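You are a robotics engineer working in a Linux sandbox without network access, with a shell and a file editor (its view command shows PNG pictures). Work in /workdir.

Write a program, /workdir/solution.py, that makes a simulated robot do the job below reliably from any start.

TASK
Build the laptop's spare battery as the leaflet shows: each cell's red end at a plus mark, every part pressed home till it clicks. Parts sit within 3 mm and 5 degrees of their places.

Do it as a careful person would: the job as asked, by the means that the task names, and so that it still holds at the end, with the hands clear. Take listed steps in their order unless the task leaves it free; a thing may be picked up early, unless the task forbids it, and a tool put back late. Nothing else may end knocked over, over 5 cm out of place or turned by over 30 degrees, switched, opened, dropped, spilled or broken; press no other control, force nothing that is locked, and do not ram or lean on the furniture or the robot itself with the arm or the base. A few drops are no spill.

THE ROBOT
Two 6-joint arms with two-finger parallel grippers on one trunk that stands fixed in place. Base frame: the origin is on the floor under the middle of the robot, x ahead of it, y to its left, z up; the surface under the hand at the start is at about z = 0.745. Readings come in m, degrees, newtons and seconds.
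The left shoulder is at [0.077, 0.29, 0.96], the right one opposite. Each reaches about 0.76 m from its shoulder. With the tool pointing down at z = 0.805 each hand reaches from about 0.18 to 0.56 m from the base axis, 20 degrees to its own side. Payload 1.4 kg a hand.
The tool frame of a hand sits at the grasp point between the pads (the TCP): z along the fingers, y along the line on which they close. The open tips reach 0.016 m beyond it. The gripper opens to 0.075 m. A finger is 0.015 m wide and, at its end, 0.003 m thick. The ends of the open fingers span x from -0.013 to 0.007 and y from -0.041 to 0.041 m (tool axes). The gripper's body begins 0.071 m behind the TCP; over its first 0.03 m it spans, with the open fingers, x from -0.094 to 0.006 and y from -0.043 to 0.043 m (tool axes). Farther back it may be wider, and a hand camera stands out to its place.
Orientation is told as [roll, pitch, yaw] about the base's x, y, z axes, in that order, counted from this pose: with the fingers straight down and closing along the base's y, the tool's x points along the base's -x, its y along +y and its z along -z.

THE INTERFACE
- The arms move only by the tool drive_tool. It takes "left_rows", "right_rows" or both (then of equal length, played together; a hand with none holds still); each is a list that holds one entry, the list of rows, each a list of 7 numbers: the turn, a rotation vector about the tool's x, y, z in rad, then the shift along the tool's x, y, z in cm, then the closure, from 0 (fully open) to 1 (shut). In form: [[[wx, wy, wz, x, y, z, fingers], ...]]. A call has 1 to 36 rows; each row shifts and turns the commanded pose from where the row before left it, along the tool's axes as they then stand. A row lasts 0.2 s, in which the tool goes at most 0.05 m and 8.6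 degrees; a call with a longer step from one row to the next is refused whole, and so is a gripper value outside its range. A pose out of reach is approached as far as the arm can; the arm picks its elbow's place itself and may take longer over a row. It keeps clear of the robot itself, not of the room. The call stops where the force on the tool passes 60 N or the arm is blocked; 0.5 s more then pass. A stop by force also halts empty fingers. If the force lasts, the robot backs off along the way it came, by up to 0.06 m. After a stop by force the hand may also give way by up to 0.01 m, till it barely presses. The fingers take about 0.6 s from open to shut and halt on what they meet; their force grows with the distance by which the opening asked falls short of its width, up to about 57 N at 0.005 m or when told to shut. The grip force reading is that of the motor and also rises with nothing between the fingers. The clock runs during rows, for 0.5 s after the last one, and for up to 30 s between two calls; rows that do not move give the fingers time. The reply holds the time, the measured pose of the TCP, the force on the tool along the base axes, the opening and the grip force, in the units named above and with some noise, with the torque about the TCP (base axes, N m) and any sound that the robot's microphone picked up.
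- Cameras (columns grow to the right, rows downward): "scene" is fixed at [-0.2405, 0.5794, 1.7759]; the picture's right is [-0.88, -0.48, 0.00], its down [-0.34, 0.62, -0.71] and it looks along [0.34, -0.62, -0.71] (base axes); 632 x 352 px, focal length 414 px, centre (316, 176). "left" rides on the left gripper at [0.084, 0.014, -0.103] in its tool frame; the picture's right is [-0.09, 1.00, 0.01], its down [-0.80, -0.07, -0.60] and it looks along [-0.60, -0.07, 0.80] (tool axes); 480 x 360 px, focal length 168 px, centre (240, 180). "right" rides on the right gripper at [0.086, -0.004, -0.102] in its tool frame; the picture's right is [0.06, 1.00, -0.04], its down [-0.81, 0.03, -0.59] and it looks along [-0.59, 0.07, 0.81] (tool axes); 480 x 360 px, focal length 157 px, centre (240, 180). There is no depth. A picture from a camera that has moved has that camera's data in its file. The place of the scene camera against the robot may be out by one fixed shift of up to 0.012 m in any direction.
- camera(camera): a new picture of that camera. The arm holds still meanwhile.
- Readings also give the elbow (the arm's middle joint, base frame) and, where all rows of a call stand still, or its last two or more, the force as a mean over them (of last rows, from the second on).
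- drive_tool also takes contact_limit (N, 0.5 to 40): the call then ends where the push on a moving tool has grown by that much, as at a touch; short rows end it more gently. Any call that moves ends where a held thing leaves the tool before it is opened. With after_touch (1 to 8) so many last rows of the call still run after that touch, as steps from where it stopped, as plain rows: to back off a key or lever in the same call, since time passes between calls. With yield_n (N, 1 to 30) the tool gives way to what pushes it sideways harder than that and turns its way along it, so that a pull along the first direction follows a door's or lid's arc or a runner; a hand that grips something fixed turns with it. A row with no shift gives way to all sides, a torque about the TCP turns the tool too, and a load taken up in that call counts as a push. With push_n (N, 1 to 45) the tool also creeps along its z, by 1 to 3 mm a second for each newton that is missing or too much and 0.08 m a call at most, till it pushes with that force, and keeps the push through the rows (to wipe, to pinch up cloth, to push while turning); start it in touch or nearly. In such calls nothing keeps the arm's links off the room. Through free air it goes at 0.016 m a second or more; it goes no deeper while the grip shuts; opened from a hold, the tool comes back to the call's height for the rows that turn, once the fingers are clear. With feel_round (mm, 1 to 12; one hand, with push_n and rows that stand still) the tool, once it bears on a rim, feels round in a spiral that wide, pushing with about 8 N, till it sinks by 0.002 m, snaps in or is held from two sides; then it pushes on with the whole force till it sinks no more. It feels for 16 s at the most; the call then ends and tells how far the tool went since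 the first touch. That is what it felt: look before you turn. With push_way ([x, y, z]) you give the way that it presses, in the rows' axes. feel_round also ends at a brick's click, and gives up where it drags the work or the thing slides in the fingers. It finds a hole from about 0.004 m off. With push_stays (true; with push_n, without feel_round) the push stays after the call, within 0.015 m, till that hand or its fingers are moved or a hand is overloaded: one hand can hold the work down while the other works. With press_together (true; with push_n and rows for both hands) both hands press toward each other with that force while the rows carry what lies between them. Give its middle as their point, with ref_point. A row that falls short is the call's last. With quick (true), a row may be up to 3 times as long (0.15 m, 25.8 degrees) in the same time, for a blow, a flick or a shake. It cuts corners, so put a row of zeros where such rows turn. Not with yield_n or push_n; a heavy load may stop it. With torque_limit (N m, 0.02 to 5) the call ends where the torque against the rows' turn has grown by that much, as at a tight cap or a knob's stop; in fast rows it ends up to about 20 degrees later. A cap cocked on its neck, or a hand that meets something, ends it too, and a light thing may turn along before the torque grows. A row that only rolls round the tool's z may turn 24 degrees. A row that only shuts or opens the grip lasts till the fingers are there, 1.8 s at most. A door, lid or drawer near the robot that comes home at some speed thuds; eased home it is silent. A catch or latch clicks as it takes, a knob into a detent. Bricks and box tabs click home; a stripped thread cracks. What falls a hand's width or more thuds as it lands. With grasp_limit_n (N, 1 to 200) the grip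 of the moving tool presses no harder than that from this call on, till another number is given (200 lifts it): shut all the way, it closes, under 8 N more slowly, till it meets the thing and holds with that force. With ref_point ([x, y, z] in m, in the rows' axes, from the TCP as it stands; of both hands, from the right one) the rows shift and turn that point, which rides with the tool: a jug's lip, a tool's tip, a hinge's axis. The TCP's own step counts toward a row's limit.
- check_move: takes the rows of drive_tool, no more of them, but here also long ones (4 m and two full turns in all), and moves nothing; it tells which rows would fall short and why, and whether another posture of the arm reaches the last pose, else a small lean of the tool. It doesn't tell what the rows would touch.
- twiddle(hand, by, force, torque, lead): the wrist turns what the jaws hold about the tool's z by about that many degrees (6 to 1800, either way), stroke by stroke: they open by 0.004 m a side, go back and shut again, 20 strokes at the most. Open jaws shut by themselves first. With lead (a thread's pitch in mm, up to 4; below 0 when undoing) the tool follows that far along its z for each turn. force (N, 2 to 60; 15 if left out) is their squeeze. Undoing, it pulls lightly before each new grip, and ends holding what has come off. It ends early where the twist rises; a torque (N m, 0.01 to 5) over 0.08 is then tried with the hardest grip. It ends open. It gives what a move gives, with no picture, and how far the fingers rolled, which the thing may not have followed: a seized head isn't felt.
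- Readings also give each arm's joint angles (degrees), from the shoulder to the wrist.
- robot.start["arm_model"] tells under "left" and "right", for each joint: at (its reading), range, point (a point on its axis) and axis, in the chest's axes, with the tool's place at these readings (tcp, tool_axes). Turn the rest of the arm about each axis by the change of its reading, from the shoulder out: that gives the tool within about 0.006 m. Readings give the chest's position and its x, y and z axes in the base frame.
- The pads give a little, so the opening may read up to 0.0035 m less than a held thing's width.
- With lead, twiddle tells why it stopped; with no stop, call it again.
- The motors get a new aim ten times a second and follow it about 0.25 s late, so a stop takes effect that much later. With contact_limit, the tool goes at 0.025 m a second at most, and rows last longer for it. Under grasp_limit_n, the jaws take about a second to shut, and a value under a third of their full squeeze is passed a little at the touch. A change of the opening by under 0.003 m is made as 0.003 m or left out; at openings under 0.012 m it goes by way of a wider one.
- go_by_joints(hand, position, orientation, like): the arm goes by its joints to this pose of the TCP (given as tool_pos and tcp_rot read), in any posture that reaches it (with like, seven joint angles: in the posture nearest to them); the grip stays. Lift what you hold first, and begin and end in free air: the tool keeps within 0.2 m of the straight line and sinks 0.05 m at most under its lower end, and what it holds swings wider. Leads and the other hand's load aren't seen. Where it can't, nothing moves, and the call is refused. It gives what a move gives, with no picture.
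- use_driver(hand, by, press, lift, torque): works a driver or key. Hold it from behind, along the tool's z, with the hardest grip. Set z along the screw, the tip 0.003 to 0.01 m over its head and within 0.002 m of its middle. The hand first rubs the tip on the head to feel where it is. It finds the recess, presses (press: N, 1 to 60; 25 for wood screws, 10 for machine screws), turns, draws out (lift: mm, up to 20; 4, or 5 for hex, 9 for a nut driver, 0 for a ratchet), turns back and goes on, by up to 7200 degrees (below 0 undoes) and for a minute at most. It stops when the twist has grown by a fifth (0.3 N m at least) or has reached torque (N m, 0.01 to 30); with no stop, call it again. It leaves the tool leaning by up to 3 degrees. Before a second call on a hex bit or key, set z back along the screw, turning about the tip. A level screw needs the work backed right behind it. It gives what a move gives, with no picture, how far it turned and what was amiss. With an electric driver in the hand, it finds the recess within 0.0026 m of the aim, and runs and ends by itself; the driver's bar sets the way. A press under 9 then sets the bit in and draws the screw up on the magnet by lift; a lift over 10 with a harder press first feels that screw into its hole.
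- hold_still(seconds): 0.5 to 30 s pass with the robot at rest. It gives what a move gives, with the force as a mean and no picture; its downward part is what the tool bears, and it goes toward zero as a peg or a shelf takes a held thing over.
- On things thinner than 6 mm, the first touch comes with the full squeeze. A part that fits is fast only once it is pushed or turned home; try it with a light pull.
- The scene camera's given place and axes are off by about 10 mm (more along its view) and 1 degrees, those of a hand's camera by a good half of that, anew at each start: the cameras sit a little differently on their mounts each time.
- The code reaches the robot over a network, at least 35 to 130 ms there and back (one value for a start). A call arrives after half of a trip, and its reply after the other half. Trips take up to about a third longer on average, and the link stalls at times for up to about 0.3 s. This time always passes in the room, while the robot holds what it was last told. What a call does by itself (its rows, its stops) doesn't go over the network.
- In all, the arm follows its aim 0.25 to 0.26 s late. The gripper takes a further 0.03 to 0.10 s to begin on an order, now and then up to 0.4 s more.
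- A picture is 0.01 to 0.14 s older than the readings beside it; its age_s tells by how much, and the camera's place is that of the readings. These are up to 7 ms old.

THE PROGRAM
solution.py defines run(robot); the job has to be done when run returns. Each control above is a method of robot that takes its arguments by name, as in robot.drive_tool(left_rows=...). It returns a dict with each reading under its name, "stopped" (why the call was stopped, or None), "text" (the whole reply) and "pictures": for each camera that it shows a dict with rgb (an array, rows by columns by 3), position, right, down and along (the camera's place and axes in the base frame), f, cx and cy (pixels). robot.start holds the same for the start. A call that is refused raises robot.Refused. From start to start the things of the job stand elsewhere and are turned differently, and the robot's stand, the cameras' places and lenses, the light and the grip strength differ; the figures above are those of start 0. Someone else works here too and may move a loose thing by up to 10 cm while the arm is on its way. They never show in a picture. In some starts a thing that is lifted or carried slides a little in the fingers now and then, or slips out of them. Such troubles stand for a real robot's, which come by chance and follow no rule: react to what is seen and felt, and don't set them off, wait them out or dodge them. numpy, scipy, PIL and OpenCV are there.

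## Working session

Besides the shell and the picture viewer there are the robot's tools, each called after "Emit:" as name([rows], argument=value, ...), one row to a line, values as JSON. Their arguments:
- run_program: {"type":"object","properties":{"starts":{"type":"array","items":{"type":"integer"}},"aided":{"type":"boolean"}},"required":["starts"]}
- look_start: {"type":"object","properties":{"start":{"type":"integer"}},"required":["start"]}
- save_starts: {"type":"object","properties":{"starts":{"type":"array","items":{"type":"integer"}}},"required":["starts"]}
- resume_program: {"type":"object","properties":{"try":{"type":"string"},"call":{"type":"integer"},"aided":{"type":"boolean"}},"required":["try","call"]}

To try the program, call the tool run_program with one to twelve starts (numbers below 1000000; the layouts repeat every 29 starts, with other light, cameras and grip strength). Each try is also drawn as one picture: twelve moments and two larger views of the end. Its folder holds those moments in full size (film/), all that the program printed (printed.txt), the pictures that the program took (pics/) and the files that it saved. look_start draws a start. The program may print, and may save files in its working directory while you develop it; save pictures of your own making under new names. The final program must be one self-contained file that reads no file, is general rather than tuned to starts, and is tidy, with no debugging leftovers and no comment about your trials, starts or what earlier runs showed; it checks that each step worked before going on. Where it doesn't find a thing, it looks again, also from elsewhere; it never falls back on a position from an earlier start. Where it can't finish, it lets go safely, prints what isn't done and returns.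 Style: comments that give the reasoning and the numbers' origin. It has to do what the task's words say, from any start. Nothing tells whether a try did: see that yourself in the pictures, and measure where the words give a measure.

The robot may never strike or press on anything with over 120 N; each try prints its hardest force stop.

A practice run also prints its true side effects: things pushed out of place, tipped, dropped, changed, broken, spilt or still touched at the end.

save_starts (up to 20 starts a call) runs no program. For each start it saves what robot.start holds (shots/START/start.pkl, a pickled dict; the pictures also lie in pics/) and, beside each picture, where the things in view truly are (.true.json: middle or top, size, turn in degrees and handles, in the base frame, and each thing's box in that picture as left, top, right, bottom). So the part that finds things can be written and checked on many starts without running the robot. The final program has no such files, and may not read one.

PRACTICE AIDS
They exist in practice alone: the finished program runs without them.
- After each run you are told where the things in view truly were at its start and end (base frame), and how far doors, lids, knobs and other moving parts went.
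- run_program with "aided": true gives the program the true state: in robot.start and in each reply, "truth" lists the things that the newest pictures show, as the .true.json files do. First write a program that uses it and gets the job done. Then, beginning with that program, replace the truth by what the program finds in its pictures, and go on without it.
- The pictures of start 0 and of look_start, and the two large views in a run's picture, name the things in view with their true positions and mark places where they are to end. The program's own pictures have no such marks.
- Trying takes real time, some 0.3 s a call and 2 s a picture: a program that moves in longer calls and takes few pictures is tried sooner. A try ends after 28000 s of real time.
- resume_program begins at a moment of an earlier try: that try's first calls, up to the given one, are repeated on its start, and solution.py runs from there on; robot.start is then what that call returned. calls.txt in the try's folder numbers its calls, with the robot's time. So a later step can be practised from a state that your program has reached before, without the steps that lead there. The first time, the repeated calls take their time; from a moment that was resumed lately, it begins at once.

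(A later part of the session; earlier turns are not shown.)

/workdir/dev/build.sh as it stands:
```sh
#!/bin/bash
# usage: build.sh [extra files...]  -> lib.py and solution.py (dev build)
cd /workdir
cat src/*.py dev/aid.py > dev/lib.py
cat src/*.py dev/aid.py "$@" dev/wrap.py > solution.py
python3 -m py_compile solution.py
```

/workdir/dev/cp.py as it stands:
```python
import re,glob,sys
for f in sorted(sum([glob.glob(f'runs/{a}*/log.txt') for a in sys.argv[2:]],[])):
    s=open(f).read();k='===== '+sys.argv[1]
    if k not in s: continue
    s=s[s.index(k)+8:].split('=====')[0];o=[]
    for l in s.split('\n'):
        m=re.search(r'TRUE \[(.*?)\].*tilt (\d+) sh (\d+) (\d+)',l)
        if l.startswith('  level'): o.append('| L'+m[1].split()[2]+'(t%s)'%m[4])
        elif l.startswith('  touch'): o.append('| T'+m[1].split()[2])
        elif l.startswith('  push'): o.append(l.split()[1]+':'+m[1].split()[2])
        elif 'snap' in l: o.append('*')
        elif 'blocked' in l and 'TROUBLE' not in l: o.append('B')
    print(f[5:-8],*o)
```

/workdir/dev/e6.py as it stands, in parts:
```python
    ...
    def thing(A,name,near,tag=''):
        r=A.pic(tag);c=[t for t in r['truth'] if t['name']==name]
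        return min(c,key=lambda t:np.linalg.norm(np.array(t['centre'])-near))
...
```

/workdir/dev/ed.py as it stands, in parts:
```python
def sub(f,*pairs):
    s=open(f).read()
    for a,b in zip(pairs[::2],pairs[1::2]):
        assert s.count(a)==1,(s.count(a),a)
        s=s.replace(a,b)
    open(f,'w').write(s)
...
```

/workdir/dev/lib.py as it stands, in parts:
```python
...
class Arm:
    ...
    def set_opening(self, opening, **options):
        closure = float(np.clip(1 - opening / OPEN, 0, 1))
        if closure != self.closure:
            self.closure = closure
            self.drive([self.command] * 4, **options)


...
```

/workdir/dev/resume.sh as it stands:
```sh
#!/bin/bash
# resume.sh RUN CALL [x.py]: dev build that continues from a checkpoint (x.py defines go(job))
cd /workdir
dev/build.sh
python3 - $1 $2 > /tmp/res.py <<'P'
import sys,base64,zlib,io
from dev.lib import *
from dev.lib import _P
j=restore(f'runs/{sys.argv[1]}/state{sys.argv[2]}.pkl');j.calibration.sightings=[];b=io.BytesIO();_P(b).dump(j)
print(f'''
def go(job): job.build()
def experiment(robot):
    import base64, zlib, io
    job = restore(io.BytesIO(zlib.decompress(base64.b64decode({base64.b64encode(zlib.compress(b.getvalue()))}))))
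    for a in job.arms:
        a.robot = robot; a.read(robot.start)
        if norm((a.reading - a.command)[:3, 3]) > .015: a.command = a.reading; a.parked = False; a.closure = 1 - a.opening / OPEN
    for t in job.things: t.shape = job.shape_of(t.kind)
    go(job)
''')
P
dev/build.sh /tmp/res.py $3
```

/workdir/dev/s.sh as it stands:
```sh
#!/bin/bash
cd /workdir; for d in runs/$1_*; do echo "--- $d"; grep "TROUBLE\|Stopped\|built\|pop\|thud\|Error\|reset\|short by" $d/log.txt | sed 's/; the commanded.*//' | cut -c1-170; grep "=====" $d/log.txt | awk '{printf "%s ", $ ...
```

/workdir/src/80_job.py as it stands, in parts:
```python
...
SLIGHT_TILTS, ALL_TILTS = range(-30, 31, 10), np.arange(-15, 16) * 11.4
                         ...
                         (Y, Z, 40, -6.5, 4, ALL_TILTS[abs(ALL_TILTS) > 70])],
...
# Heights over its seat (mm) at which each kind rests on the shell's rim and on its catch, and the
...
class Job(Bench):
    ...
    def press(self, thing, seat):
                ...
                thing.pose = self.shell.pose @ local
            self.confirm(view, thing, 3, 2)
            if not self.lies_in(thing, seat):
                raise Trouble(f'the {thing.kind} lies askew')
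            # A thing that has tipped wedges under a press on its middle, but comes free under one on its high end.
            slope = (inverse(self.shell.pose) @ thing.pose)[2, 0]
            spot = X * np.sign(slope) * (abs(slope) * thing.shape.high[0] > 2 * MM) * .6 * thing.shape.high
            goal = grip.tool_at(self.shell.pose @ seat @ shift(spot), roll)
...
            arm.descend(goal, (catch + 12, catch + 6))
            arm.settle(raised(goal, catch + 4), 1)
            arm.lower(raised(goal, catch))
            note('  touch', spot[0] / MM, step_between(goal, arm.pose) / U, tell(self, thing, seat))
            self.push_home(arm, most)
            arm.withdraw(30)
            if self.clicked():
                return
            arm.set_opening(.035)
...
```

```bash
cd /workdir && cat dev/ed.py && python3 - <<'E'
from dev.ed import *
sub('src/80_job.py',
"""         'connector': [(Y, Z, 22, 2.5, 1.5, ALL_TILTS), (X, Z, 14.3, 2.5, 1.5, ALL_TILTS),
                       (Z, X, 17.7, 1.5, 1.5, SLIGHT_TILTS)]}""",
"""         'connector': [(Y, Z, 22, 5, 1.5, SLIGHT_TILTS), (Y, Z, 22, 2.5, 1.5, ALL_TILTS),
                       (X, Z, 14.3, 2.5, 1.5, ALL_TILTS), (Z, X, 17.7, 1.5, 1.5, SLIGHT_TILTS)]}""",
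"""            arm.set_opening(width)
""",
"""            arm.set_opening(0 if roll and thing.kind != 'cell' else width)  # leaning, only one tip meets a flat top
""")
E
grep -h "^ watch.*connector" runs/03[69]*/log.txt runs/04[01]*/log.txt | awk '{print $4, $5}' | sort -k2 -n | awk '{printf "%s/%s ", $1, $2}' | cut -c1-900; dev/resume.sh 041_start32 626
```

```text
def sub(f,*pairs):
    s=open(f).read()
    for a,b in zip(pairs[::2],pairs[1::2]):
        assert s.count(a)==1,(s.count(a),a)
        s=s.replace(a,b)
    open(f,'w').write(s)
def between(f,a,b,new):
    s=open(f).read();i=s.index(a);j=s.index(b,i+1) if b else len(s)
    open(f,'w').write(s[:i]+new+s[j:])
0.65/-0.27 0.54/-0.17 0.56/-0.1 1.0/-0.1 1.0/-0.08 0.58/-0.07 0.68/-0.06 0.87/-0.05 0.87/-0.05 0.96/-0.02 0/0.0 0/0.0 0.66/0.0 0.98/-0.0 1.0/0.0 0.6/0.03 0.62/0.06 0.69/0.15 0.7/0.22 0.67/0.25 0.73/0.29 0.73/0.32 0.65/0.33 0.97/0.33 0.98/0.34 1.0/0.36 1.0/0.39 0.9/0.45 0.92/0.47 0.93/0.48 1.0/0.48 0.98/0.49 0.81/0.5 0.83/0.5 0.92/0.5 0.84/0.51 0.92/0.51 0.81/0.54 1.0/0.54 1.0/0.54 0.85/0.55 0.9/0.55 0.9/0.55 0.99/0.55 0.99/0.56 1.0/0.56 0.9/0.57 0.97/0.57 1.0/0.57 0.92/0.58 0.98/0.58 1.0/0.59 1.0/0.59 1.0/0.59 1.0/0.59 0.83/0.6 0.89/0.6 0.9/0.6 1.0/0.6 0.79/0.61 0.86/0.61 0.89/0.61 0.9/0.61 0.92/0.61 0.95/0.61 0.99/0.61 1.0/0.61 0.79/0.62 0.85/0.62 0.91/0.62 0.92/0.62 0.94/0.62 0.87/0.63 0.94/0.63 1.0/0.63 0.89/0.64 0.9/0.64 0.92/0.64 0.92/0.64 0.95/0.64 1.0/0.64 1.0/0.64 1.0/0.64 0.87/0.65 0.95/0.65 0.98/0.65 1.0/0.65 0.57/0.66 0.93/0.66 0.94/0.66 1.0/0.66 1.0/0.66 1.0/0.66 0.85/0.67 0.
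```

Emit:
resume_program(try="041_start32", call=626, aided=true)

```text
start 32: the program ran to its end; ended at 1085 s after 192 calls; force stops 0; side effects: the hand isn't clear of bp lid; picture: runs/043_start32/film.png
truly, at the start (base frame, m): battery cell middle [0.374, 0.355, 0.764], turned 70.0 degrees; battery cell middle [0.477, 0.35, 0.764], turned -93.0 degrees; battery cell middle [0.572, 0.353, 0.764], turned -75.0 degrees; battery cell middle [0.361, 0.225, 0.764], turned 81.0 degrees; battery cell middle [0.473, 0.265, 0.764], turned -93.0 degrees; battery cell middle [0.575, 0.194, 0.764], turned -71.0 degrees; guard board middle [0.335, -0.288, 0.763], turned -21.0 degrees; battery connector middle [0.358, -0.229, 0.762], turned -67.0 degrees; battery lid middle [0.529, -0.218, 0.764], turned -103.0 degrees; teal battery work board middle [0.477, 0.05, 0.752], turned -93.0 degrees; battery shell middle [0.515, 0.046, 0.766], turned -93.0 degrees
truly, at the end (base frame, m): battery lid middle [0.515, 0.045, 0.772], turned -93.0 degrees; battery shell middle [0.515, 0.045, 0.766], turned -93.0 degrees; teal battery work board middle [0.477, 0.05, 0.752], turned -93.0 degrees; battery leaflet middle [0.826, 0.071, 0.877], turned -92.0 degrees
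```

```bash
cd /workdir && grep -v "^ watch\|^ held" runs/043_start32/log.txt | cut -c1-170 | tail -50; python3 -m dev.t 043_start32 176 192 lid | cut -c1-150
```

```text
===== connector call 0 t 831
PLAN connector 5.68 20.89 right [ 0. -1.  0.] 33.72 0 True
  z 9.81
 grip 20.7 21.48 [ 0.2  0.2 -0.2  0.6 -0.7 -0.6]
 identify 31 connector [14.5  9.2  9.2  8.7] [0. 0. 1.] [ 390.4 -111.5  760.5]
 identify 33 connector [32.2 18.4 18.4 17.5] [0. 0. 1.] [ 390.4 -111.1  760.8]
PLAN connector 0.92 4.77 right [ 0. -1.  0.] -9.44 0 False
  z 10.08
 grip 20.6 21.48 [ 0.  -0.2  0.1 -0.4  0.1 -0.2]
  over [-1. -1.  0.] [10.1  2.6  0.4  3.2  2.1 14.4] TRUE [ 3.6  2.1 16.6] yaw 1 tilt 10 sh 766 1
  dip 6.63 [3.4 1.3 6.9] [ 0.  -1.   1.1] TRUE [4.6 1.1 9.6] yaw 0 tilt 10 sh 766 1
  drawn [-0.9 -2.1  6.3] [ 0.5 -1.   1.3] TRUE [ 1.8 -2.   8.6] yaw 0 tilt 10 sh 766 1
  low [-3.  -2.3  6.5] [ 1.  -1.5  4.6] TRUE [-0.3 -1.1  9.6] yaw 0 tilt 10 sh 766 1
  level [ 0.2  2.7 -0.1 -4.5 -2.2  6.5] [ 0.  -1.9  5.8] TRUE [-0.3 -0.1  9.6] yaw -1 tilt 3 sh 766 1
  seen [ 0.3  2.5 -0.5 -2.2 -0.5  6.2] TRUE [-0.3 -0.1  9.6] yaw -1 tilt 3 sh 766 1
  over [-1. -1.  0.] [ 9.9  2.3  0.3  3.1  1.3 13.2] TRUE [ 3.6  2.1 15.6] yaw 1 tilt 10 sh 766 1
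  dip 6.63 [3.7 1.9 8. ] [ 2.4 -0.2  1.7] TRUE [3.6 2.1 9.6] yaw 0 tilt 10 sh 766 1
  drawn [-2.1 -2.   7.6] [ 1.  -0.2  1.6] TRUE [-0.3 -1.1  9.6] yaw 1 tilt 11 sh 766 1
  low [-2.5 -2.6  6.7] [-0.8 -2.9  4.3] TRUE [-0.3 -1.1  9.6] yaw 0 tilt 11 sh 766 1
  level [ 0.2  2.6 -0.1 -3.  -1.6  6.3] [ 1.6 -2.3  7.9] TRUE [-0.3 -0.1  8.6] yaw 0 tilt 3 sh 766 1
  seen [ 0.4  2.5 -0.3 -1.3  0.   6.1] TRUE [-0.3 -0.1  8.6] yaw 0 tilt 3 sh 766 1
  push 12 [ 2.  -4.4 13.5] TRUE [-0.3 -0.1  8.6] yaw 0 tilt 3 sh 765 1
  push 22 [ 0.6 -4.8 20.9] TRUE [-0.3 -0.1  6.6] yaw 0 tilt 3 sh 765 1
   [104] ['heard: snap']
  push 32 [-0.5 -3.6 28.3] TRUE [-0.3 -0.1  2.6] yaw 0 tilt 2 sh 765 1
===== lid call 112 t 0
PLAN lid 0.65 14.9 right [ 0. -1.  0.] -0.12 0 True
  z 8.55
 grip 54.1 54.0 [-0.2  0.1  0.2  1.   1.   2.9]
PLAN lid 1.41 5.58 left [ 0. -1.  0.] 0.0 0 False
  z 9.53
 grip 54.2 54.0 [-0.1  0.4  0.1  2.1 -0.7  2.5]
  over [1. 1. 0.] [ 3.9 -1.  -0.1 -3.3 -3.5 15.4] TRUE [-1.8 -3.1 17.9] yaw 0 tilt 4 sh 766 1
  dip 5.98 [-3.  -2.7  4.7] [ 0.5  0.1 -0.3] TRUE [-1.9 -2.1  6.9] yaw 0 tilt 5 sh 766 1
  drawn [0.4 0.  1.6] [ 0.3 -0.1  1.9] TRUE [ 0.  -0.   3.9] yaw 0 tilt 3 sh 766 3
  low [1.2 0.2 0.5] [0.5 1.9 5.4] TRUE [ 0.  -0.   2.9] yaw 0 tilt 4 sh 766 3
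  level [-0.3  0.2 -0.1  1.3  0.  -1.9] [ 0.1 -0.5  4.7] TRUE [0.  0.  1.9] yaw 0 tilt 1 sh 766 1
  push 12 [ 2.4 -0.6 13.3] TRUE [0.  0.  2.9] yaw 0 tilt 1 sh 765 1
  push 22 [-0.6 -0.4 21. ] TRUE [0.  0.  1.9] yaw 0 tilt 1 sh 765 1
   [187] ['heard: snap']
  push 32 [ 2.2 -0.3 31.7] TRUE [0.  0.  1.9] yaw 0 tilt 1 sh 765 1
cpu 32 call 192 t 1085
176 ('l', [515, 41, 789], 54.2, 1.0)  ('lid', [515, 45, 776], -93, 3)
177 ('l', [515, 41, 789], 54.2, -0.4)  ('lid', [515, 45, 776], -93, 3)
178 ('l', [515, 40, 788], 54.2, 1.9)  ('lid', [515, 45, 775], -93, 3)
179 ('l', [515, 40, 787], 54.2, 1.9)  ('lid', [515, 45, 775], -93, 3)
180 ('l', [515, 40, 787], 54.2, 4.9)  ('lid', [515, 45, 774], -93, 3)
181 ('l', [515, 40, 787], 54.2, 5.4)  ('lid', [515, 45, 774], -93, 4)
182 ('l', [516, 39, 785], 54.2, 3.2)  ('lid', [516, 44, 773], -93, 1)
183 ('l', [516, 39, 785], 54.2, 2.6)  ('lid', [516, 44, 773], -93, 1)
184 ('l', [516, 42, 784], 54.2, 4.7)  ('lid', [516, 44, 773], -93, 1)
185 ('l', [516, 43, 782], 54.2, 13.3)  ('lid', [516, 44, 773], -93, 1)
186 ('l', [514, 45, 779], 54.2, 21.0)  ('lid', [516, 44, 772], -93, 1)
187 ('l', [511, 47, 770], 54.2, 31.7) snap ('lid', [516, 44, 772], -93, 1)
188 ('l', [516, 43, 783], 54.1, 7.6)  ('lid', [516, 45, 772], -93, 1)
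189 ('l', [517, 43, 784], 54.1, 3.3)  ('lid', [515, 45, 772], -93, 1)
190 ('l', [514, 45, 781], 59.2, 1.8)  ('lid', [516, 45, 772], -93, 1)
191 ('l', [514, 46, 788], 59.2, -0.5)  ('lid', [515, 45, 772], -93, 1)
192 ('l', [512, 47, 805], 59.2, -1.1)  ('lid', [515, 45, 772], -93, 1)
```

```bash
cd /workdir && sed -i 's/def go(job): job.build()/def go(job): job.build(); job.clear_hands()/' dev/resume.sh && dev/resume.sh 041_start44 660
```

```text
(no output)
```

Emit:
resume_program(try="041_start44", call=660, aided=true)

```text
start 44: the program ran to its end; ended at 1024 s after 74 calls; force stops 0; side effects: none; picture: runs/044_start44/film.png
truly, at the start (base frame, m): battery cell middle [0.443, 0.407, 0.763], turned 178.0 degrees; battery cell middle [0.515, 0.359, 0.763], turned -96.0 degrees; battery cell middle [0.632, 0.292, 0.763], turned 63.0 degrees; battery cell middle [0.394, 0.296, 0.764], turned 22.0 degrees; battery cell middle [0.507, 0.271, 0.763], turned -96.0 degrees; battery cell middle [0.6, 0.213, 0.763], turned -28.0 degrees; guard board middle [0.34, -0.241, 0.762], turned -22.0 degrees; battery lid middle [0.493, -0.303, 0.764], turned 165.0 degrees; teal battery work board middle [0.5, 0.049, 0.751], turned -96.0 degrees; battery shell middle [0.54, 0.047, 0.765], turned -96.0 degrees
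truly, at the end (base frame, m): battery lid middle [0.537, 0.063, 0.773], turned -94.0 degrees
```

```bash
cd /workdir && dev/s.sh 044 && dev/build.sh && df -h /workdir | tail -1 && du -sh runs
```

```text
--- runs/044_start44
0 
/dev/vda        252G   12G   70G  15% /
9.9G	runs
```

Emit:
run_program(starts=[15,39,40,41,42,43,45,46,47,48,58,59], aided=true)

```text
start 15: the program ran to its end; ended at 1129 s after 835 calls; force stops 0; side effects: none; picture: runs/045_start15/film.png
truly, at the start (base frame, m): battery cell middle [0.442, 0.407, 0.763], turned 178.0 degrees; battery cell middle [0.515, 0.359, 0.763], turned -95.0 degrees; battery cell middle [0.632, 0.292, 0.763], turned 63.0 degrees; battery cell middle [0.385, 0.319, 0.763], turned 21.0 degrees; battery cell middle [0.507, 0.271, 0.763], turned -95.0 degrees; battery cell middle [0.6, 0.213, 0.763], turned -28.0 degrees; guard board middle [0.34, -0.241, 0.762], turned -22.0 degrees; battery connector middle [0.497, -0.196, 0.762], turned 84.0 degrees; battery lid middle [0.493, -0.303, 0.764], turned 165.0 degrees; water bottle middle [0.128, 0.758, 0.956], turned 19.0 degrees; teal battery work board middle [0.5, 0.049, 0.751], turned -95.0 degrees; battery shell middle [0.54, 0.047, 0.765], turned -95.0 degrees
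truly, at the end (base frame, m): battery connector middle [0.524, -0.055, 0.771], turned -98.0 degrees; battery lid middle [0.54, 0.06, 0.773], turned -98.0 degrees

start 39: the program ran to its end; ended at 1195 s after 776 calls; force stops 0; side effects: none; picture: runs/045_start39/film.png
truly, at the start (base frame, m): battery cell middle [0.398, 0.281, 0.77], turned -95.0 degrees; battery cell middle [0.456, 0.276, 0.77], turned 85.0 degrees; battery cell middle [0.578, 0.273, 0.77], turned 115.0 degrees; battery cell middle [0.311, 0.141, 0.77], turned -76.0 degrees; battery cell middle [0.485, 0.263, 0.77], turned -90.0 degrees; battery cell middle [0.607, 0.16, 0.77], turned 175.0 degrees; guard board middle [0.36, -0.375, 0.769], turned 164.0 degrees; battery connector middle [0.288, -0.285, 0.768], turned -112.0 degrees; battery lid middle [0.498, -0.287, 0.77], turned 162.0 degrees; water bottle middle [0.087, 0.648, 0.962], turned -40.0 degrees; lid middle [0.087, 0.648, 1.066], turned -40.0 degrees; teal battery work board middle [0.444, -0.027, 0.758], turned -95.0 degrees; battery shell middle [0.482, -0.03, 0.77], turned -95.0 degrees
truly, at the end (base frame, m): battery connector middle [0.471, -0.141, 0.773], turned -95.0 degrees; battery lid middle [0.481, -0.031, 0.776], turned -95.0 degrees; water bottle middle [0.087, 0.648, 0.962], turned -40.0 degrees; lid middle [0.087, 0.648, 1.066], turned -40.0 degrees

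start 40: the program ran to its end; ended at 948 s after 723 calls; force stops 0; side effects: none; picture: runs/045_start40/film.png
truly, at the start (base frame, m): battery cell middle [0.329, 0.31, 0.76], turned 137.0 degrees; battery cell middle [0.446, 0.288, 0.76], turned 89.0 degrees; battery cell middle [0.512, 0.349, 0.76], turned -3.0 degrees; battery cell middle [0.377, 0.243, 0.76], turned -26.0 degrees; battery cell middle [0.445, 0.2, 0.76], turned -91.0 degrees; battery cell middle [0.51, 0.161, 0.76], turned -168.0 degrees; guard board middle [0.397, -0.317, 0.758], turned 81.0 degrees; battery connector middle [0.442, -0.259, 0.758], turned 46.0 degrees; battery lid middle [0.558, -0.296, 0.76], turned -118.0 degrees; teal battery work board middle [0.456, -0.019, 0.748], turned -91.0 degrees; battery shell middle [0.493, -0.02, 0.76], turned -91.0 degrees
truly, at the end (base frame, m): battery cell middle [0.482, 0.067, 0.763], turned -90.0 degrees; battery cell middle [0.506, 0.067, 0.763], turned -91.0 degrees; battery cell middle [0.482, 0.001, 0.763], turned -91.0 degrees; battery cell middle [0.505, -0.066, 0.763], turned -90.0 degrees; battery cell middle [0.506, 0.001, 0.763], turned -91.0 degrees; battery cell middle [0.481, -0.066, 0.763], turned -91.0 degrees; battery lid middle [0.493, -0.018, 0.766], turned -91.0 degrees

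start 41: the program ran to its end; ended at 963 s after 708 calls; force stops 0; side effects: none; picture: runs/045_start41/film.png
truly, at the start (base frame, m): battery cell middle [0.296, 0.416, 0.772], turned -138.0 degrees; battery cell middle [0.364, 0.441, 0.772], turned -49.0 degrees; battery cell middle [0.501, 0.422, 0.772], turned 73.0 degrees; battery cell middle [0.264, 0.351, 0.772], turned -164.0 degrees; battery cell middle [0.337, 0.246, 0.772], turned 138.0 degrees; battery cell middle [0.462, 0.285, 0.775], turned -173.0 degrees; guard board middle [0.324, -0.239, 0.77], turned 153.0 degrees; battery connector middle [0.567, -0.197, 0.77], turned -80.0 degrees; battery lid middle [0.553, -0.128, 0.772], turned -167.0 degrees; teal battery work board middle [0.416, 0.085, 0.76], turned -84.0 degrees; battery shell middle [0.455, 0.089, 0.771], turned -84.0 degrees
truly, at the end (base frame, m): battery cell middle [0.463, 0.111, 0.774], turned -84.0 degrees; battery cell middle [0.446, 0.045, 0.774], turned -85.0 degrees; battery cell middle [0.469, 0.048, 0.774], turned -85.0 degrees; battery cell middle [0.44, 0.109, 0.774], turned -84.0 degrees; battery connector middle [0.464, -0.013, 0.774], turned -84.0 degrees; battery lid middle [0.453, 0.093, 0.777], turned -84.0 degrees

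start 42: the program ran to its end; ended at 1159 s after 781 calls; force stops 0; side effects: none; picture: runs/045_start42/film.png
truly, at the start (base frame, m): battery cell middle [0.261, 0.254, 0.756], turned -155.0 degrees; battery cell middle [0.381, 0.297, 0.756], turned 48.0 degrees; battery cell middle [0.483, 0.162, 0.756], turned -148.0 degrees; battery cell middle [0.238, 0.132, 0.756], turned 134.0 degrees; battery cell middle [0.357, 0.144, 0.756], turned -97.0 degrees; battery cell middle [0.414, 0.083, 0.756], turned 64.0 degrees; guard board middle [0.336, -0.295, 0.754], turned -14.0 degrees; battery lid middle [0.456, -0.335, 0.756], turned -138.0 degrees; battery shell middle [0.383, -0.078, 0.756], turned -97.0 degrees; teal battery work board middle [0.346, -0.074, 0.744], turned -97.0 degrees; battery leaflet middle [0.698, -0.01, 0.869], turned -109.0 degrees
truly, at the end (base frame, m): battery cell middle [0.382, 0.009, 0.76], turned -97.0 degrees; battery cell middle [0.398, -0.061, 0.759], turned -97.0 degrees; battery cell middle [0.366, -0.125, 0.76], turned -96.0 degrees; battery cell middle [0.374, -0.058, 0.76], turned -96.0 degrees; battery cell middle [0.406, 0.006, 0.759], turned -97.0 degrees; battery cell middle [0.39, -0.128, 0.759], turned -97.0 degrees; guard board middle [0.372, -0.171, 0.761], turned -97.0 degrees; battery connector middle [0.37, -0.19, 0.76], turned -97.0 degrees; battery lid middle [0.384, -0.078, 0.763], turned -97.0 degrees

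start 43: the program ran to its end; ended at 2003 s after 1037 calls; force stops 0; side effects: none; picture: runs/045_start43/film.png
truly, at the start (base frame, m): battery cell middle [0.377, 0.263, 0.774], turned 6.0 degrees; battery cell middle [0.368, 0.192, 0.774], turned -98.0 degrees; battery cell middle [0.534, 0.191, 0.774], turned 75.0 degrees; battery cell middle [0.326, 0.101, 0.774], turned 85.0 degrees; battery cell middle [0.359, 0.102, 0.774], turned 88.0 degrees; battery cell middle [0.501, 0.073, 0.774], turned -157.0 degrees; guard board middle [0.312, -0.448, 0.772], turned 72.0 degrees; battery connector middle [0.234, -0.34, 0.772], turned 14.0 degrees; battery lid middle [0.422, -0.417, 0.774], turned 53.0 degrees; battery shell middle [0.413, -0.131, 0.774], turned -95.0 degrees; teal battery work board middle [0.376, -0.127, 0.762], turned -95.0 degrees; battery leaflet middle [0.717, -0.185, 0.887], turned -97.0 degrees
truly, at the end (base frame, m): battery cell middle [0.433, -0.043, 0.777], turned -96.0 degrees; battery cell middle [0.398, -0.174, 0.777], turned -95.0 degrees; battery lid middle [0.414, -0.127, 0.78], turned -95.0 degrees; battery shell middle [0.414, -0.127, 0.774], turned -95.0 degrees; teal battery work board middle [0.376, -0.127, 0.762], turned -95.0 degrees

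start 45: the program ran to its end; ended at 1010 s after 728 calls; force stops 0; side effects: none; picture: runs/045_start45/film.png
truly, at the start (base frame, m): battery cell middle [0.234, 0.241, 0.76], turned -126.0 degrees; battery cell middle [0.347, 0.247, 0.76], turned 87.0 degrees; battery cell middle [0.429, 0.29, 0.76], turned 119.0 degrees; battery cell middle [0.238, 0.125, 0.76], turned -86.0 degrees; battery cell middle [0.343, 0.157, 0.76], turned 87.0 degrees; battery cell middle [0.409, 0.087, 0.76], turned 169.0 degrees; guard board middle [0.311, -0.259, 0.759], turned 99.0 degrees; battery connector middle [0.217, -0.277, 0.758], turned 59.0 degrees; battery lid middle [0.43, -0.375, 0.76], turned -145.0 degrees; battery shell middle [0.384, -0.068, 0.76], turned -93.0 degrees; teal battery work board middle [0.346, -0.066, 0.748], turned -93.0 degrees; battery leaflet middle [0.693, 0.021, 0.874], turned -114.0 degrees
truly, at the end (base frame, m): battery cell middle [0.37, -0.112, 0.763], turned -94.0 degrees; battery cell middle [0.402, 0.016, 0.763], turned -94.0 degrees; battery cell middle [0.374, -0.047, 0.763], turned -93.0 degrees; battery cell middle [0.397, -0.048, 0.763], turned -94.0 degrees; battery cell middle [0.378, 0.018, 0.763], turned -93.0 degrees; battery cell middle [0.393, -0.113, 0.763], turned -94.0 degrees; guard board middle [0.379, -0.155, 0.764], turned -94.0 degrees; battery connector middle [0.378, -0.173, 0.763], turned -94.0 degrees; battery lid middle [0.385, -0.065, 0.766], turned -94.0 degrees

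start 46: the program ran to its end; ended at 1244 s after 861 calls; force stops 0; side effects: none; picture: runs/045_start46/film.png
truly, at the start (base frame, m): battery cell middle [0.26, 0.271, 0.774], turned 48.0 degrees; battery cell middle [0.383, 0.25, 0.774], turned -85.0 degrees; battery cell middle [0.474, 0.304, 0.774], turned -79.0 degrees; battery cell middle [0.268, 0.211, 0.774], turned -6.0 degrees; battery cell middle [0.39, 0.162, 0.774], turned -85.0 degrees; battery cell middle [0.479, 0.219, 0.774], turned 168.0 degrees; guard board middle [0.308, -0.296, 0.772], turned 76.0 degrees; battery connector middle [0.343, -0.264, 0.772], turned -163.0 degrees; battery lid middle [0.536, -0.262, 0.774], turned 69.0 degrees; teal battery work board middle [0.421, -0.057, 0.761], turned -85.0 degrees; battery shell middle [0.458, -0.051, 0.777], turned -85.0 degrees
truly, at the end (base frame, m): battery cell middle [0.444, -0.027, 0.782], turned -86.0 degrees; battery cell middle [0.438, 0.043, 0.782], turned -85.0 degrees; battery cell middle [0.463, 0.045, 0.78], turned -86.0 degrees; battery cell middle [0.449, -0.097, 0.781], turned -85.0 degrees; battery cell middle [0.469, -0.025, 0.779], turned -86.0 degrees; battery cell middle [0.474, -0.095, 0.778], turned -86.0 degrees; battery lid middle [0.458, -0.045, 0.784], turned -86.0 degrees

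start 47: the program ran to its end; ended at 1218 s after 802 calls; force stops 0; side effects: none; picture: runs/045_start47/film.png
truly, at the start (base frame, m): battery cell middle [0.261, 0.347, 0.764], turned -124.0 degrees; battery cell middle [0.345, 0.409, 0.764], turned 45.0 degrees; battery cell middle [0.467, 0.406, 0.764], turned 123.0 degrees; battery cell middle [0.314, 0.196, 0.764], turned 13.0 degrees; battery cell middle [0.377, 0.262, 0.764], turned -85.0 degrees; battery cell middle [0.472, 0.351, 0.764], turned 169.0 degrees; guard board middle [0.323, -0.157, 0.762], turned -2.0 degrees; battery connector middle [0.381, -0.347, 0.762], turned 61.0 degrees; battery lid middle [0.405, -0.234, 0.764], turned 24.0 degrees; teal battery work board middle [0.411, 0.043, 0.752], turned -85.0 degrees; battery shell middle [0.449, 0.046, 0.764], turned -85.0 degrees
truly, at the end (base frame, m): battery lid middle [0.451, 0.046, 0.77], turned -85.0 degrees

start 48: the program ran to its end; ended at 1004 s after 716 calls; force stops 0; side effects: none; picture: runs/045_start48/film.png
truly, at the start (base frame, m): battery cell middle [0.245, 0.306, 0.76], turned 64.0 degrees; battery cell middle [0.352, 0.299, 0.76], turned -92.0 degrees; battery cell middle [0.457, 0.252, 0.76], turned 15.0 degrees; battery cell middle [0.254, 0.182, 0.76], turned 105.0 degrees; battery cell middle [0.349, 0.209, 0.76], turned -92.0 degrees; battery cell middle [0.478, 0.176, 0.76], turned 2.0 degrees; guard board middle [0.36, -0.303, 0.759], turned 129.0 degrees; battery connector middle [0.203, -0.276, 0.759], turned 180.0 degrees; battery lid middle [0.419, -0.277, 0.761], turned -81.0 degrees; battery shell middle [0.392, -0.017, 0.76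], turned -92.0 degrees; teal battery work board middle [0.355, -0.015, 0.748], turned -92.0 degrees; battery leaflet middle [0.711, -0.11, 0.874], turned -77.0 degrees
truly, at the end (base frame, m): battery cell middle [0.381, 0.003, 0.763], turned -92.0 degrees; battery cell middle [0.383, 0.071, 0.763], turned -91.0 degrees; battery cell middle [0.406, 0.002, 0.763], turned -92.0 degrees; battery cell middle [0.379, -0.065, 0.763], turned -91.0 degrees; battery cell middle [0.408, 0.07, 0.763], turned -92.0 degrees; battery cell middle [0.403, -0.065, 0.763], turned -92.0 degrees; guard board middle [0.39, -0.11, 0.765], turned -92.0 degrees; battery connector middle [0.389, -0.129, 0.764], turned -92.0 degrees; battery lid middle [0.393, -0.016, 0.766], turned -92.0 degrees

start 58: the program ran to its end; ended at 1317 s after 818 calls; force stops 0; side effects: none; picture: runs/045_start58/film.png
truly, at the start (base frame, m): battery cell middle [0.326, 0.294, 0.765], turned 86.0 degrees; battery cell middle [0.411, 0.298, 0.765], turned 105.0 degrees; battery cell middle [0.522, 0.273, 0.765], turned -19.0 degrees; battery cell middle [0.319, 0.205, 0.765], turned 86.0 degrees; battery cell middle [0.403, 0.188, 0.765], turned -115.0 degrees; battery cell middle [0.489, 0.172, 0.765], turned 0.0 degrees; guard board middle [0.375, -0.304, 0.764], turned 49.0 degrees; battery connector middle [0.265, -0.253, 0.763], turned 106.0 degrees; battery lid middle [0.447, -0.357, 0.765], turned -84.0 degrees; battery shell middle [0.414, -0.023, 0.769], turned -94.0 degrees; teal battery work board middle [0.375, -0.024, 0.753], turned -94.0 degrees; battery leaflet middle [0.715, -0.085, 0.878], turned -85.0 degrees
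truly, at the end (base frame, m): battery cell middle [0.423, -0.064, 0.77], turned -95.0 degrees; battery cell middle [0.41, 0.079, 0.774], turned -95.0 degrees; guard board middle [0.407, -0.11, 0.772], turned -96.0 degrees; battery connector middle [0.405, -0.13, 0.77], turned -95.0 degrees; battery lid middle [0.415, -0.012, 0.775], turned -95.0 degrees

start 59: the program ran to its end; ended at 992 s after 696 calls; force stops 0; side effects: none; picture: runs/045_start59/film.png
truly, at the start (base frame, m): battery cell middle [0.375, 0.365, 0.758], turned 42.0 degrees; battery cell middle [0.419, 0.338, 0.758], turned 85.0 degrees; battery cell middle [0.535, 0.363, 0.758], turned 91.0 degrees; battery cell middle [0.381, 0.187, 0.758], turned -43.0 degrees; battery cell middle [0.452, 0.171, 0.758], turned -53.0 degrees; battery cell middle [0.498, 0.258, 0.758], turned -5.0 degrees; guard board middle [0.306, -0.281, 0.757], turned 109.0 degrees; battery connector middle [0.414, -0.219, 0.756], turned -144.0 degrees; battery lid middle [0.499, -0.262, 0.758], turned 78.0 degrees; teal battery work board middle [0.446, 0.007, 0.746], turned -94.0 degrees; battery shell middle [0.485, 0.005, 0.758], turned -94.0 degrees
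truly, at the end (base frame, m): battery cell middle [0.479, 0.091, 0.761], turned -93.0 degrees; battery cell middle [0.497, 0.025, 0.761], turned -94.0 degrees; battery cell middle [0.502, 0.09, 0.761], turned -94.0 degrees; battery cell middle [0.469, -0.037, 0.761], turned -94.0 degrees; battery cell middle [0.474, 0.027, 0.761], turned -95.0 degrees; battery cell middle [0.493, -0.039, 0.761], turned -93.0 degrees; guard board middle [0.478, -0.08, 0.762], turned -95.0 degrees; battery connector middle [0.477, -0.098, 0.761], turned -94.0 degrees; battery lid middle [0.484, 0.009, 0.764], turned -94.0 degrees
```

```bash
cd /workdir && dev/s.sh 045; python3 dev/cp.py conn 045 | cut -c1-200; for d in runs/045_*; do echo -n "$(grep -c snap $d/log.txt) "; done
```

```text
--- runs/045_start15
TROUBLE 143 the cell is not where it was
TROUBLE 785 the lid lies askew
The battery is built: every part has clicked home.
73 140 209 291 362 428 514 600 689 
--- runs/045_start39
TROUBLE 607 no hand can take the connector where it lies
The battery is built: every part has clicked home.
92 157 222 312 377 465 562 607 723 
--- runs/045_start40
TROUBLE 475 the cell is not where it was
The battery is built: every part has clicked home.
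78 141 210 305 374 445 538 587 668 
--- runs/045_start41
TROUBLE 301 the cell is not where it was
The battery is built: every part has clicked home.
80 146 212 298 374 441 504 564 658 
--- runs/045_start42
TROUBLE 479 the cell is not where it was
The battery is built: every part has clicked home.
88 168 241 311 381 442 545 619 726 
--- runs/045_start43
The battery is built: every part has clicked home.
371 442 524 587 655 725 819 868 987 
--- runs/045_start45
The battery is built: every part has clicked home.
89 158 227 291 353 416 505 555 680 
--- runs/045_start46
TROUBLE 630 the shell is not where it was
The battery is built: every part has clicked home.
76 161 251 347 416 512 613 707 814 
--- runs/045_start47
The battery is built: every part has clicked home.
129 205 263 338 405 498 595 639 723 
--- runs/045_start48
  reset False [ 0.8  0.  -0.5]
TROUBLE 295 stopped in row 3 (left hand): the held thing left the tool
  reset False [ 0.3 -0.4  0.2]
TROUBLE 375 stopped in row 8 (left hand): the held thing left the tool
The battery is built: every part has clicked home.
75 148 213 278 359 442 535 583 667 
--- runs/045_start58
TROUBLE 654 no hand can take the connector where it lies
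TROUBLE 707 no hand can take the connector where it lies
The battery is built: every part has clicked home.
123 196 257 364 437 511 588 654 770 
--- runs/045_start59
The battery is built: every part has clicked home.
77 141 210 302 367 431 494 539 642 
045_start15 | L6.5(t5) 12:6.5 22:4.5 32:0.5 42:0.5 12:0.5 22:0.5 32:0.5 * 42:0.5
045_start39 | L3.7(t0) * 12:0.7
045_start40 | L5.7(t0) 12:4.7 * 22:0.7
045_start41 | L6.7(t0) 12:6.7 * 22:0.7
045_start42 | L6.6(t0) 12:6.6 * 22:0.6
045_start43 | L6.7(t0) 12:6.7 22:4.7 * 32:1.7
045_start45 | L4.7(t0) 12:2.7 * 22:0.7
045_start46 | L2.5(t5) 12:1.5 22:1.5 32:0.5 * 42:-0.5
045_start47 | L8.7(t0) 12:8.7 22:4.7 * 32:0.7
045_start48 | L5.6(t0) * 12:1.6
045_start58 | L4.5(t5) 12:1.5 * 22:-0.5
045_start59 | L4.7(t0) * 12:0.7
9 9 9 9 9 9 9 9 9 9 9 9 
```

```bash
cd /workdir && sed -n '1,/=====/p' runs/045_start43/log.txt | grep "identify\|^left\|^right\|plus" | cut -c1-130 | head -70; python3 -m dev.t 045_start43 0 0 guard,connector,lid
```

```text
left [-0.4  0.1  0.   1.3 -1.4 -7.3  0.   0.   0.2  1.3 -1.   1.1  1.2  0.   4.5  9.3  3.8 -0.1] 96.12 762.48 765.9
right [ 0.3  0.1 -0.4 -2.   5.2 -6.1  1.9 -0.4  0.  -2.5  1.5  2.6  1.   0.   7.4 10.1  4.4 -0.1] 95.69 761.94 763.5
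plus [11.5 13.  12.7 11.6 12.6 14.2]
 identify 78 guard board [16.1  8.2  8.2  8. ] [0. 0. 1.] [ 325.4 -441.1  771.4]
 identify 83 guard board [32.6 16.8 16.4 16.4] [0. 0. 1.] [ 325.2 -441.5  771.4]
 identify 90 connector [6.6 5.  4.5 4.1] [-1.  0.  0.] [ 514.6 -374.8  765.8]
 identify 93 connector [10.2  9.7  9.5  7. ] [ 0.  0. -1.] [ 504.2 -371.5  775.5]
 identify 99 connector [8.2 7.6 7.6 7.6] [0. 0. 1.] [ 359.3 -514.9  769.2]
 identify 102 connector [15.3 15.1 12.2 11.8] [0. 0. 1.] [ 361.4 -519.6  762.3]
 identify 107 connector [21.3 20.7 16.5 16.5] [1. 0. 0.] [ 368.3 -516.1  769.8]
 identify 110 connector [26.  25.  21.8 20.3] [0. 0. 1.] [ 360.8 -519.   763.3]
 identify 113 connector [31.9 31.6 27.8 26.4] [0. 0. 1.] [ 361.9 -516.8  761.2]
 identify 118 connector [4.3 4.1 4.  3.7] [0. 0. 1.] [ 513.5 -368.   766.2]
 identify 121 connector [6.  5.5 5.5 5.1] [0. 0. 1.] [ 505.2 -381.5  756.1]
 identify 124 connector [8.8 8.6 8.2 7.7] [0. 0. 1.] [ 507.7 -381.7  754.1]
 identify 132 connector [4.  3.5 3.1 3. ] [0. 0. 1.] [ 519.8 -367.4  770.3]
 identify 135 connector [8.7 8.  7.4 7. ] [0. 0. 1.] [ 423.6 -116.   781.9]
 identify 141 connector [14.6 14.5 13.4 12.8] [1. 0. 0.] [ 402.3 -126.5  776.9]
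 identify 144 connector [20.9 20.3 20.2 19.4] [1. 0. 0.] [ 426.9 -133.8  765.1]
 identify 147 connector [30.1 30.  28.2 25.9] [1. 0. 0.] [ 427.8 -134.5  764.9]
 identify 150 connector [39.5 37.1 35.2 32.1] [1. 0. 0.] [ 427.5 -134.3  764.6]
 identify 155 connector [9.6 8.3 7.8 7.1] [0. 0. 1.] [ 402.  -124.9  784.7]
 identify 158 connector [14.4 12.9 12.6 12.5] [0. 0. 1.] [ 402.  -125.6  784.1]
 identify 161 connector [19.3 18.8 18.2 17.5] [1. 0. 0.] [ 413.6 -134.1  769.3]
 identify 164 connector [27.7 25.5 23.5 23.3] [1. 0. 0.] [ 413.  -133.4  769.6]
 identify 167 connector [36.2 33.6 29.7 29.1] [1. 0. 0.] [ 412.5 -132.7  769. ]
 identify 170 connector [9.7 8.1 7.9 7.7] [0. 0. 1.] [405.4 -58.6 783.2]
 identify 174 connector [15.1 13.4 13.2 12.8] [0. 0. 1.] [407.  -58.5 780.4]
 identify 177 connector [22.5 21.  19.5 18.3] [-1.  0.  0.] [432.  -64.5 765.9]
 identify 180 connector [30.8 27.6 27.5 24.6] [-1.  0.  0.] [429.6 -63.9 765.5]
 identify 184 connector [32.9 32.5 32.3 30.8] [0. 0. 1.] [406.  -65.2 787.8]
 identify 189 connector [8.7 7.7 7.4 6.9] [1. 0. 0.] [408.9 -65.  784. ]
 identify 194 connector [13.3 12.9 12.2 11.8] [1. 0. 0.] [409.3 -64.2 783.4]
 identify 197 connector [18.7 18.3 17.5 17.4] [0. 1. 0.] [410.5 -76.9 772.3]
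 identify 200 connector [25.2 25.1 24.2 23.8] [0. 1. 0.] [410.4 -76.4 772.1]
 identify 203 connector [31.5 31.1 29.7 28.7] [1. 0. 0.] [410.3 -62.  784.8]
 identify 208 connector [10.8  9.   8.7  7.5] [ 0.  0. -1.] [ 400.5 -115.1  781.7]
 identify 212 connector [15.9 15.7 13.7 13.7] [0. 0. 1.] [ 408.4 -115.7  769.7]
 identify 215 connector [23.7 21.9 21.7 20.8] [ 0.  0. -1.] [ 407.3 -116.5  771.5]
 identify 218 connector [30.7 30.3 28.  27.2] [0. 0. 1.] [ 406.6 -115.8  770.6]
 identify 221 connector [39.5 37.3 32.1 31.7] [ 0.  0. -1.] [ 406.5 -113.5  768.9]
 identify 226 connector [8.  7.8 7.7 6.8] [-1.  0.  0.] [ 363.2 -579.1  771.2]
 identify 229 connector [13.9 12.6 11.2 11.1] [0. 0. 1.] [ 364.9 -582.8  760. ]
 identify 232 connector [20.2 17.3 16.3 14.6] [0. 0. 1.] [ 366.3 -580.   758. ]
 identify 237 connector [24.5 22.4 21.6 20.1] [0. 0. 1.] [ 366.7 -580.   758.2]
 identify 243 connector [27.6 27.5 26.7 26.6] [1. 0. 0.] [ 362.3 -578.2  772.5]
 identify 248 connector [5.9 4.1 4.  3.8] [1.  0.  0.1] [ 369.8 -577.3  769.8]
 identify 255 connector [7.5 7.5 7.3 7.2] [1. 0. 0.] [ 351.1 -578.4  770.3]
 identify 258 connector [13.5 12.  10.7 10.6] [0. 0. 1.] [ 351.9 -579.5  765.4]
 identify 262 connector [15.6 15.3 14.6 14.3] [0. 0. 1.] [ 353.5 -578.6  763. ]
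 identify 265 connector [5.8 5.3 4.  3.9] [0. 0. 1.] [ 343.5 -470.5  770. ]
 identify 270 connector [11.1 10.2  7.9  7.6] [1. 0. 0.] [425.5 -45.9 771.7]
 identify 273 connector [14.4 14.3 14.2 12.6] [ 0.  0. -1.] [428.5 -46.2 767.5]
 identify 277 connector [20.9 18.9 18.2 17.4] [1. 0. 0.] [429.3 -45.3 771.3]
 identify 280 connector [28.4 24.9 24.4 23. ] [1. 0. 0.] [428.8 -44.2 769.6]
 identify 284 connector [37.4 31.3 30.  29.9] [1. 0. 0.] [429.  -43.3 769.8]
 identify 288 connector [9.  9.  8.  7.9] [0. 1. 0.] [432.1 -23.1 766.2]
 identify 291 connector [14.1 13.9 13.5 13.1] [1. 0. 0.] [430.  -24.1 768.7]
 identify 296 connector [20.1 19.1 19.  19. ] [ 0. -1.  0.] [420.5 -10.6 780.3]
 identify 299 connector [25.8 25.7 25.  24.9] [0. 0. 1.] [437.  -20.5 762.7]
 identify 302 connector [33.  31.6 31.1 30.6] [1. 0. 0.] [414.7 -13.3 778.4]
 identify 306 connector [9.1 8.7 8.3 7.9] [-1.  0.  0.] [ 412.1 -142.3  777.7]
 identify 309 connector [15.8 15.4 12.3 12.1] [0. 0. 1.] [ 410.1 -140.9  780.4]
 identify 313 connector [22.6 21.8 19.9 19. ] [-1.  0.  0.] [ 413.2 -145.7  776.4]
 identify 318 connector [28.1 27.9 27.2 26.9] [1. 0. 0.] [ 409.9 -147.2  773.4]
 identify 321 connector [33.5 33.1 33.1 32.5] [0. 1. 0.] [ 410.9 -131.5  766.2]
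 identify 326 connector [7.6 6.9 6.8 6.7] [0. 0. 1.] [ 410.9 -141.7  769.8]
 identify 329 connector [13.6 13.4 13.1 12.5] [0. 0. 1.] [ 412.2 -142.7  768.3]
 identify 335 connector [19.1 18.6 18.5 18.1] [0. 0. 1.] [ 411.6 -143.1  767.6]
 identify 340 connector [24.6 24.4 23.7 23.1] [ 0.  0. -1.] [ 412.7 -138.6  760.9]
0 None  ('boar', [312, -448, 772], 72, 0) ('conn', [234, -340, 772], 14, 90) ('lid', [422, -417, 774], 53, 0)
```

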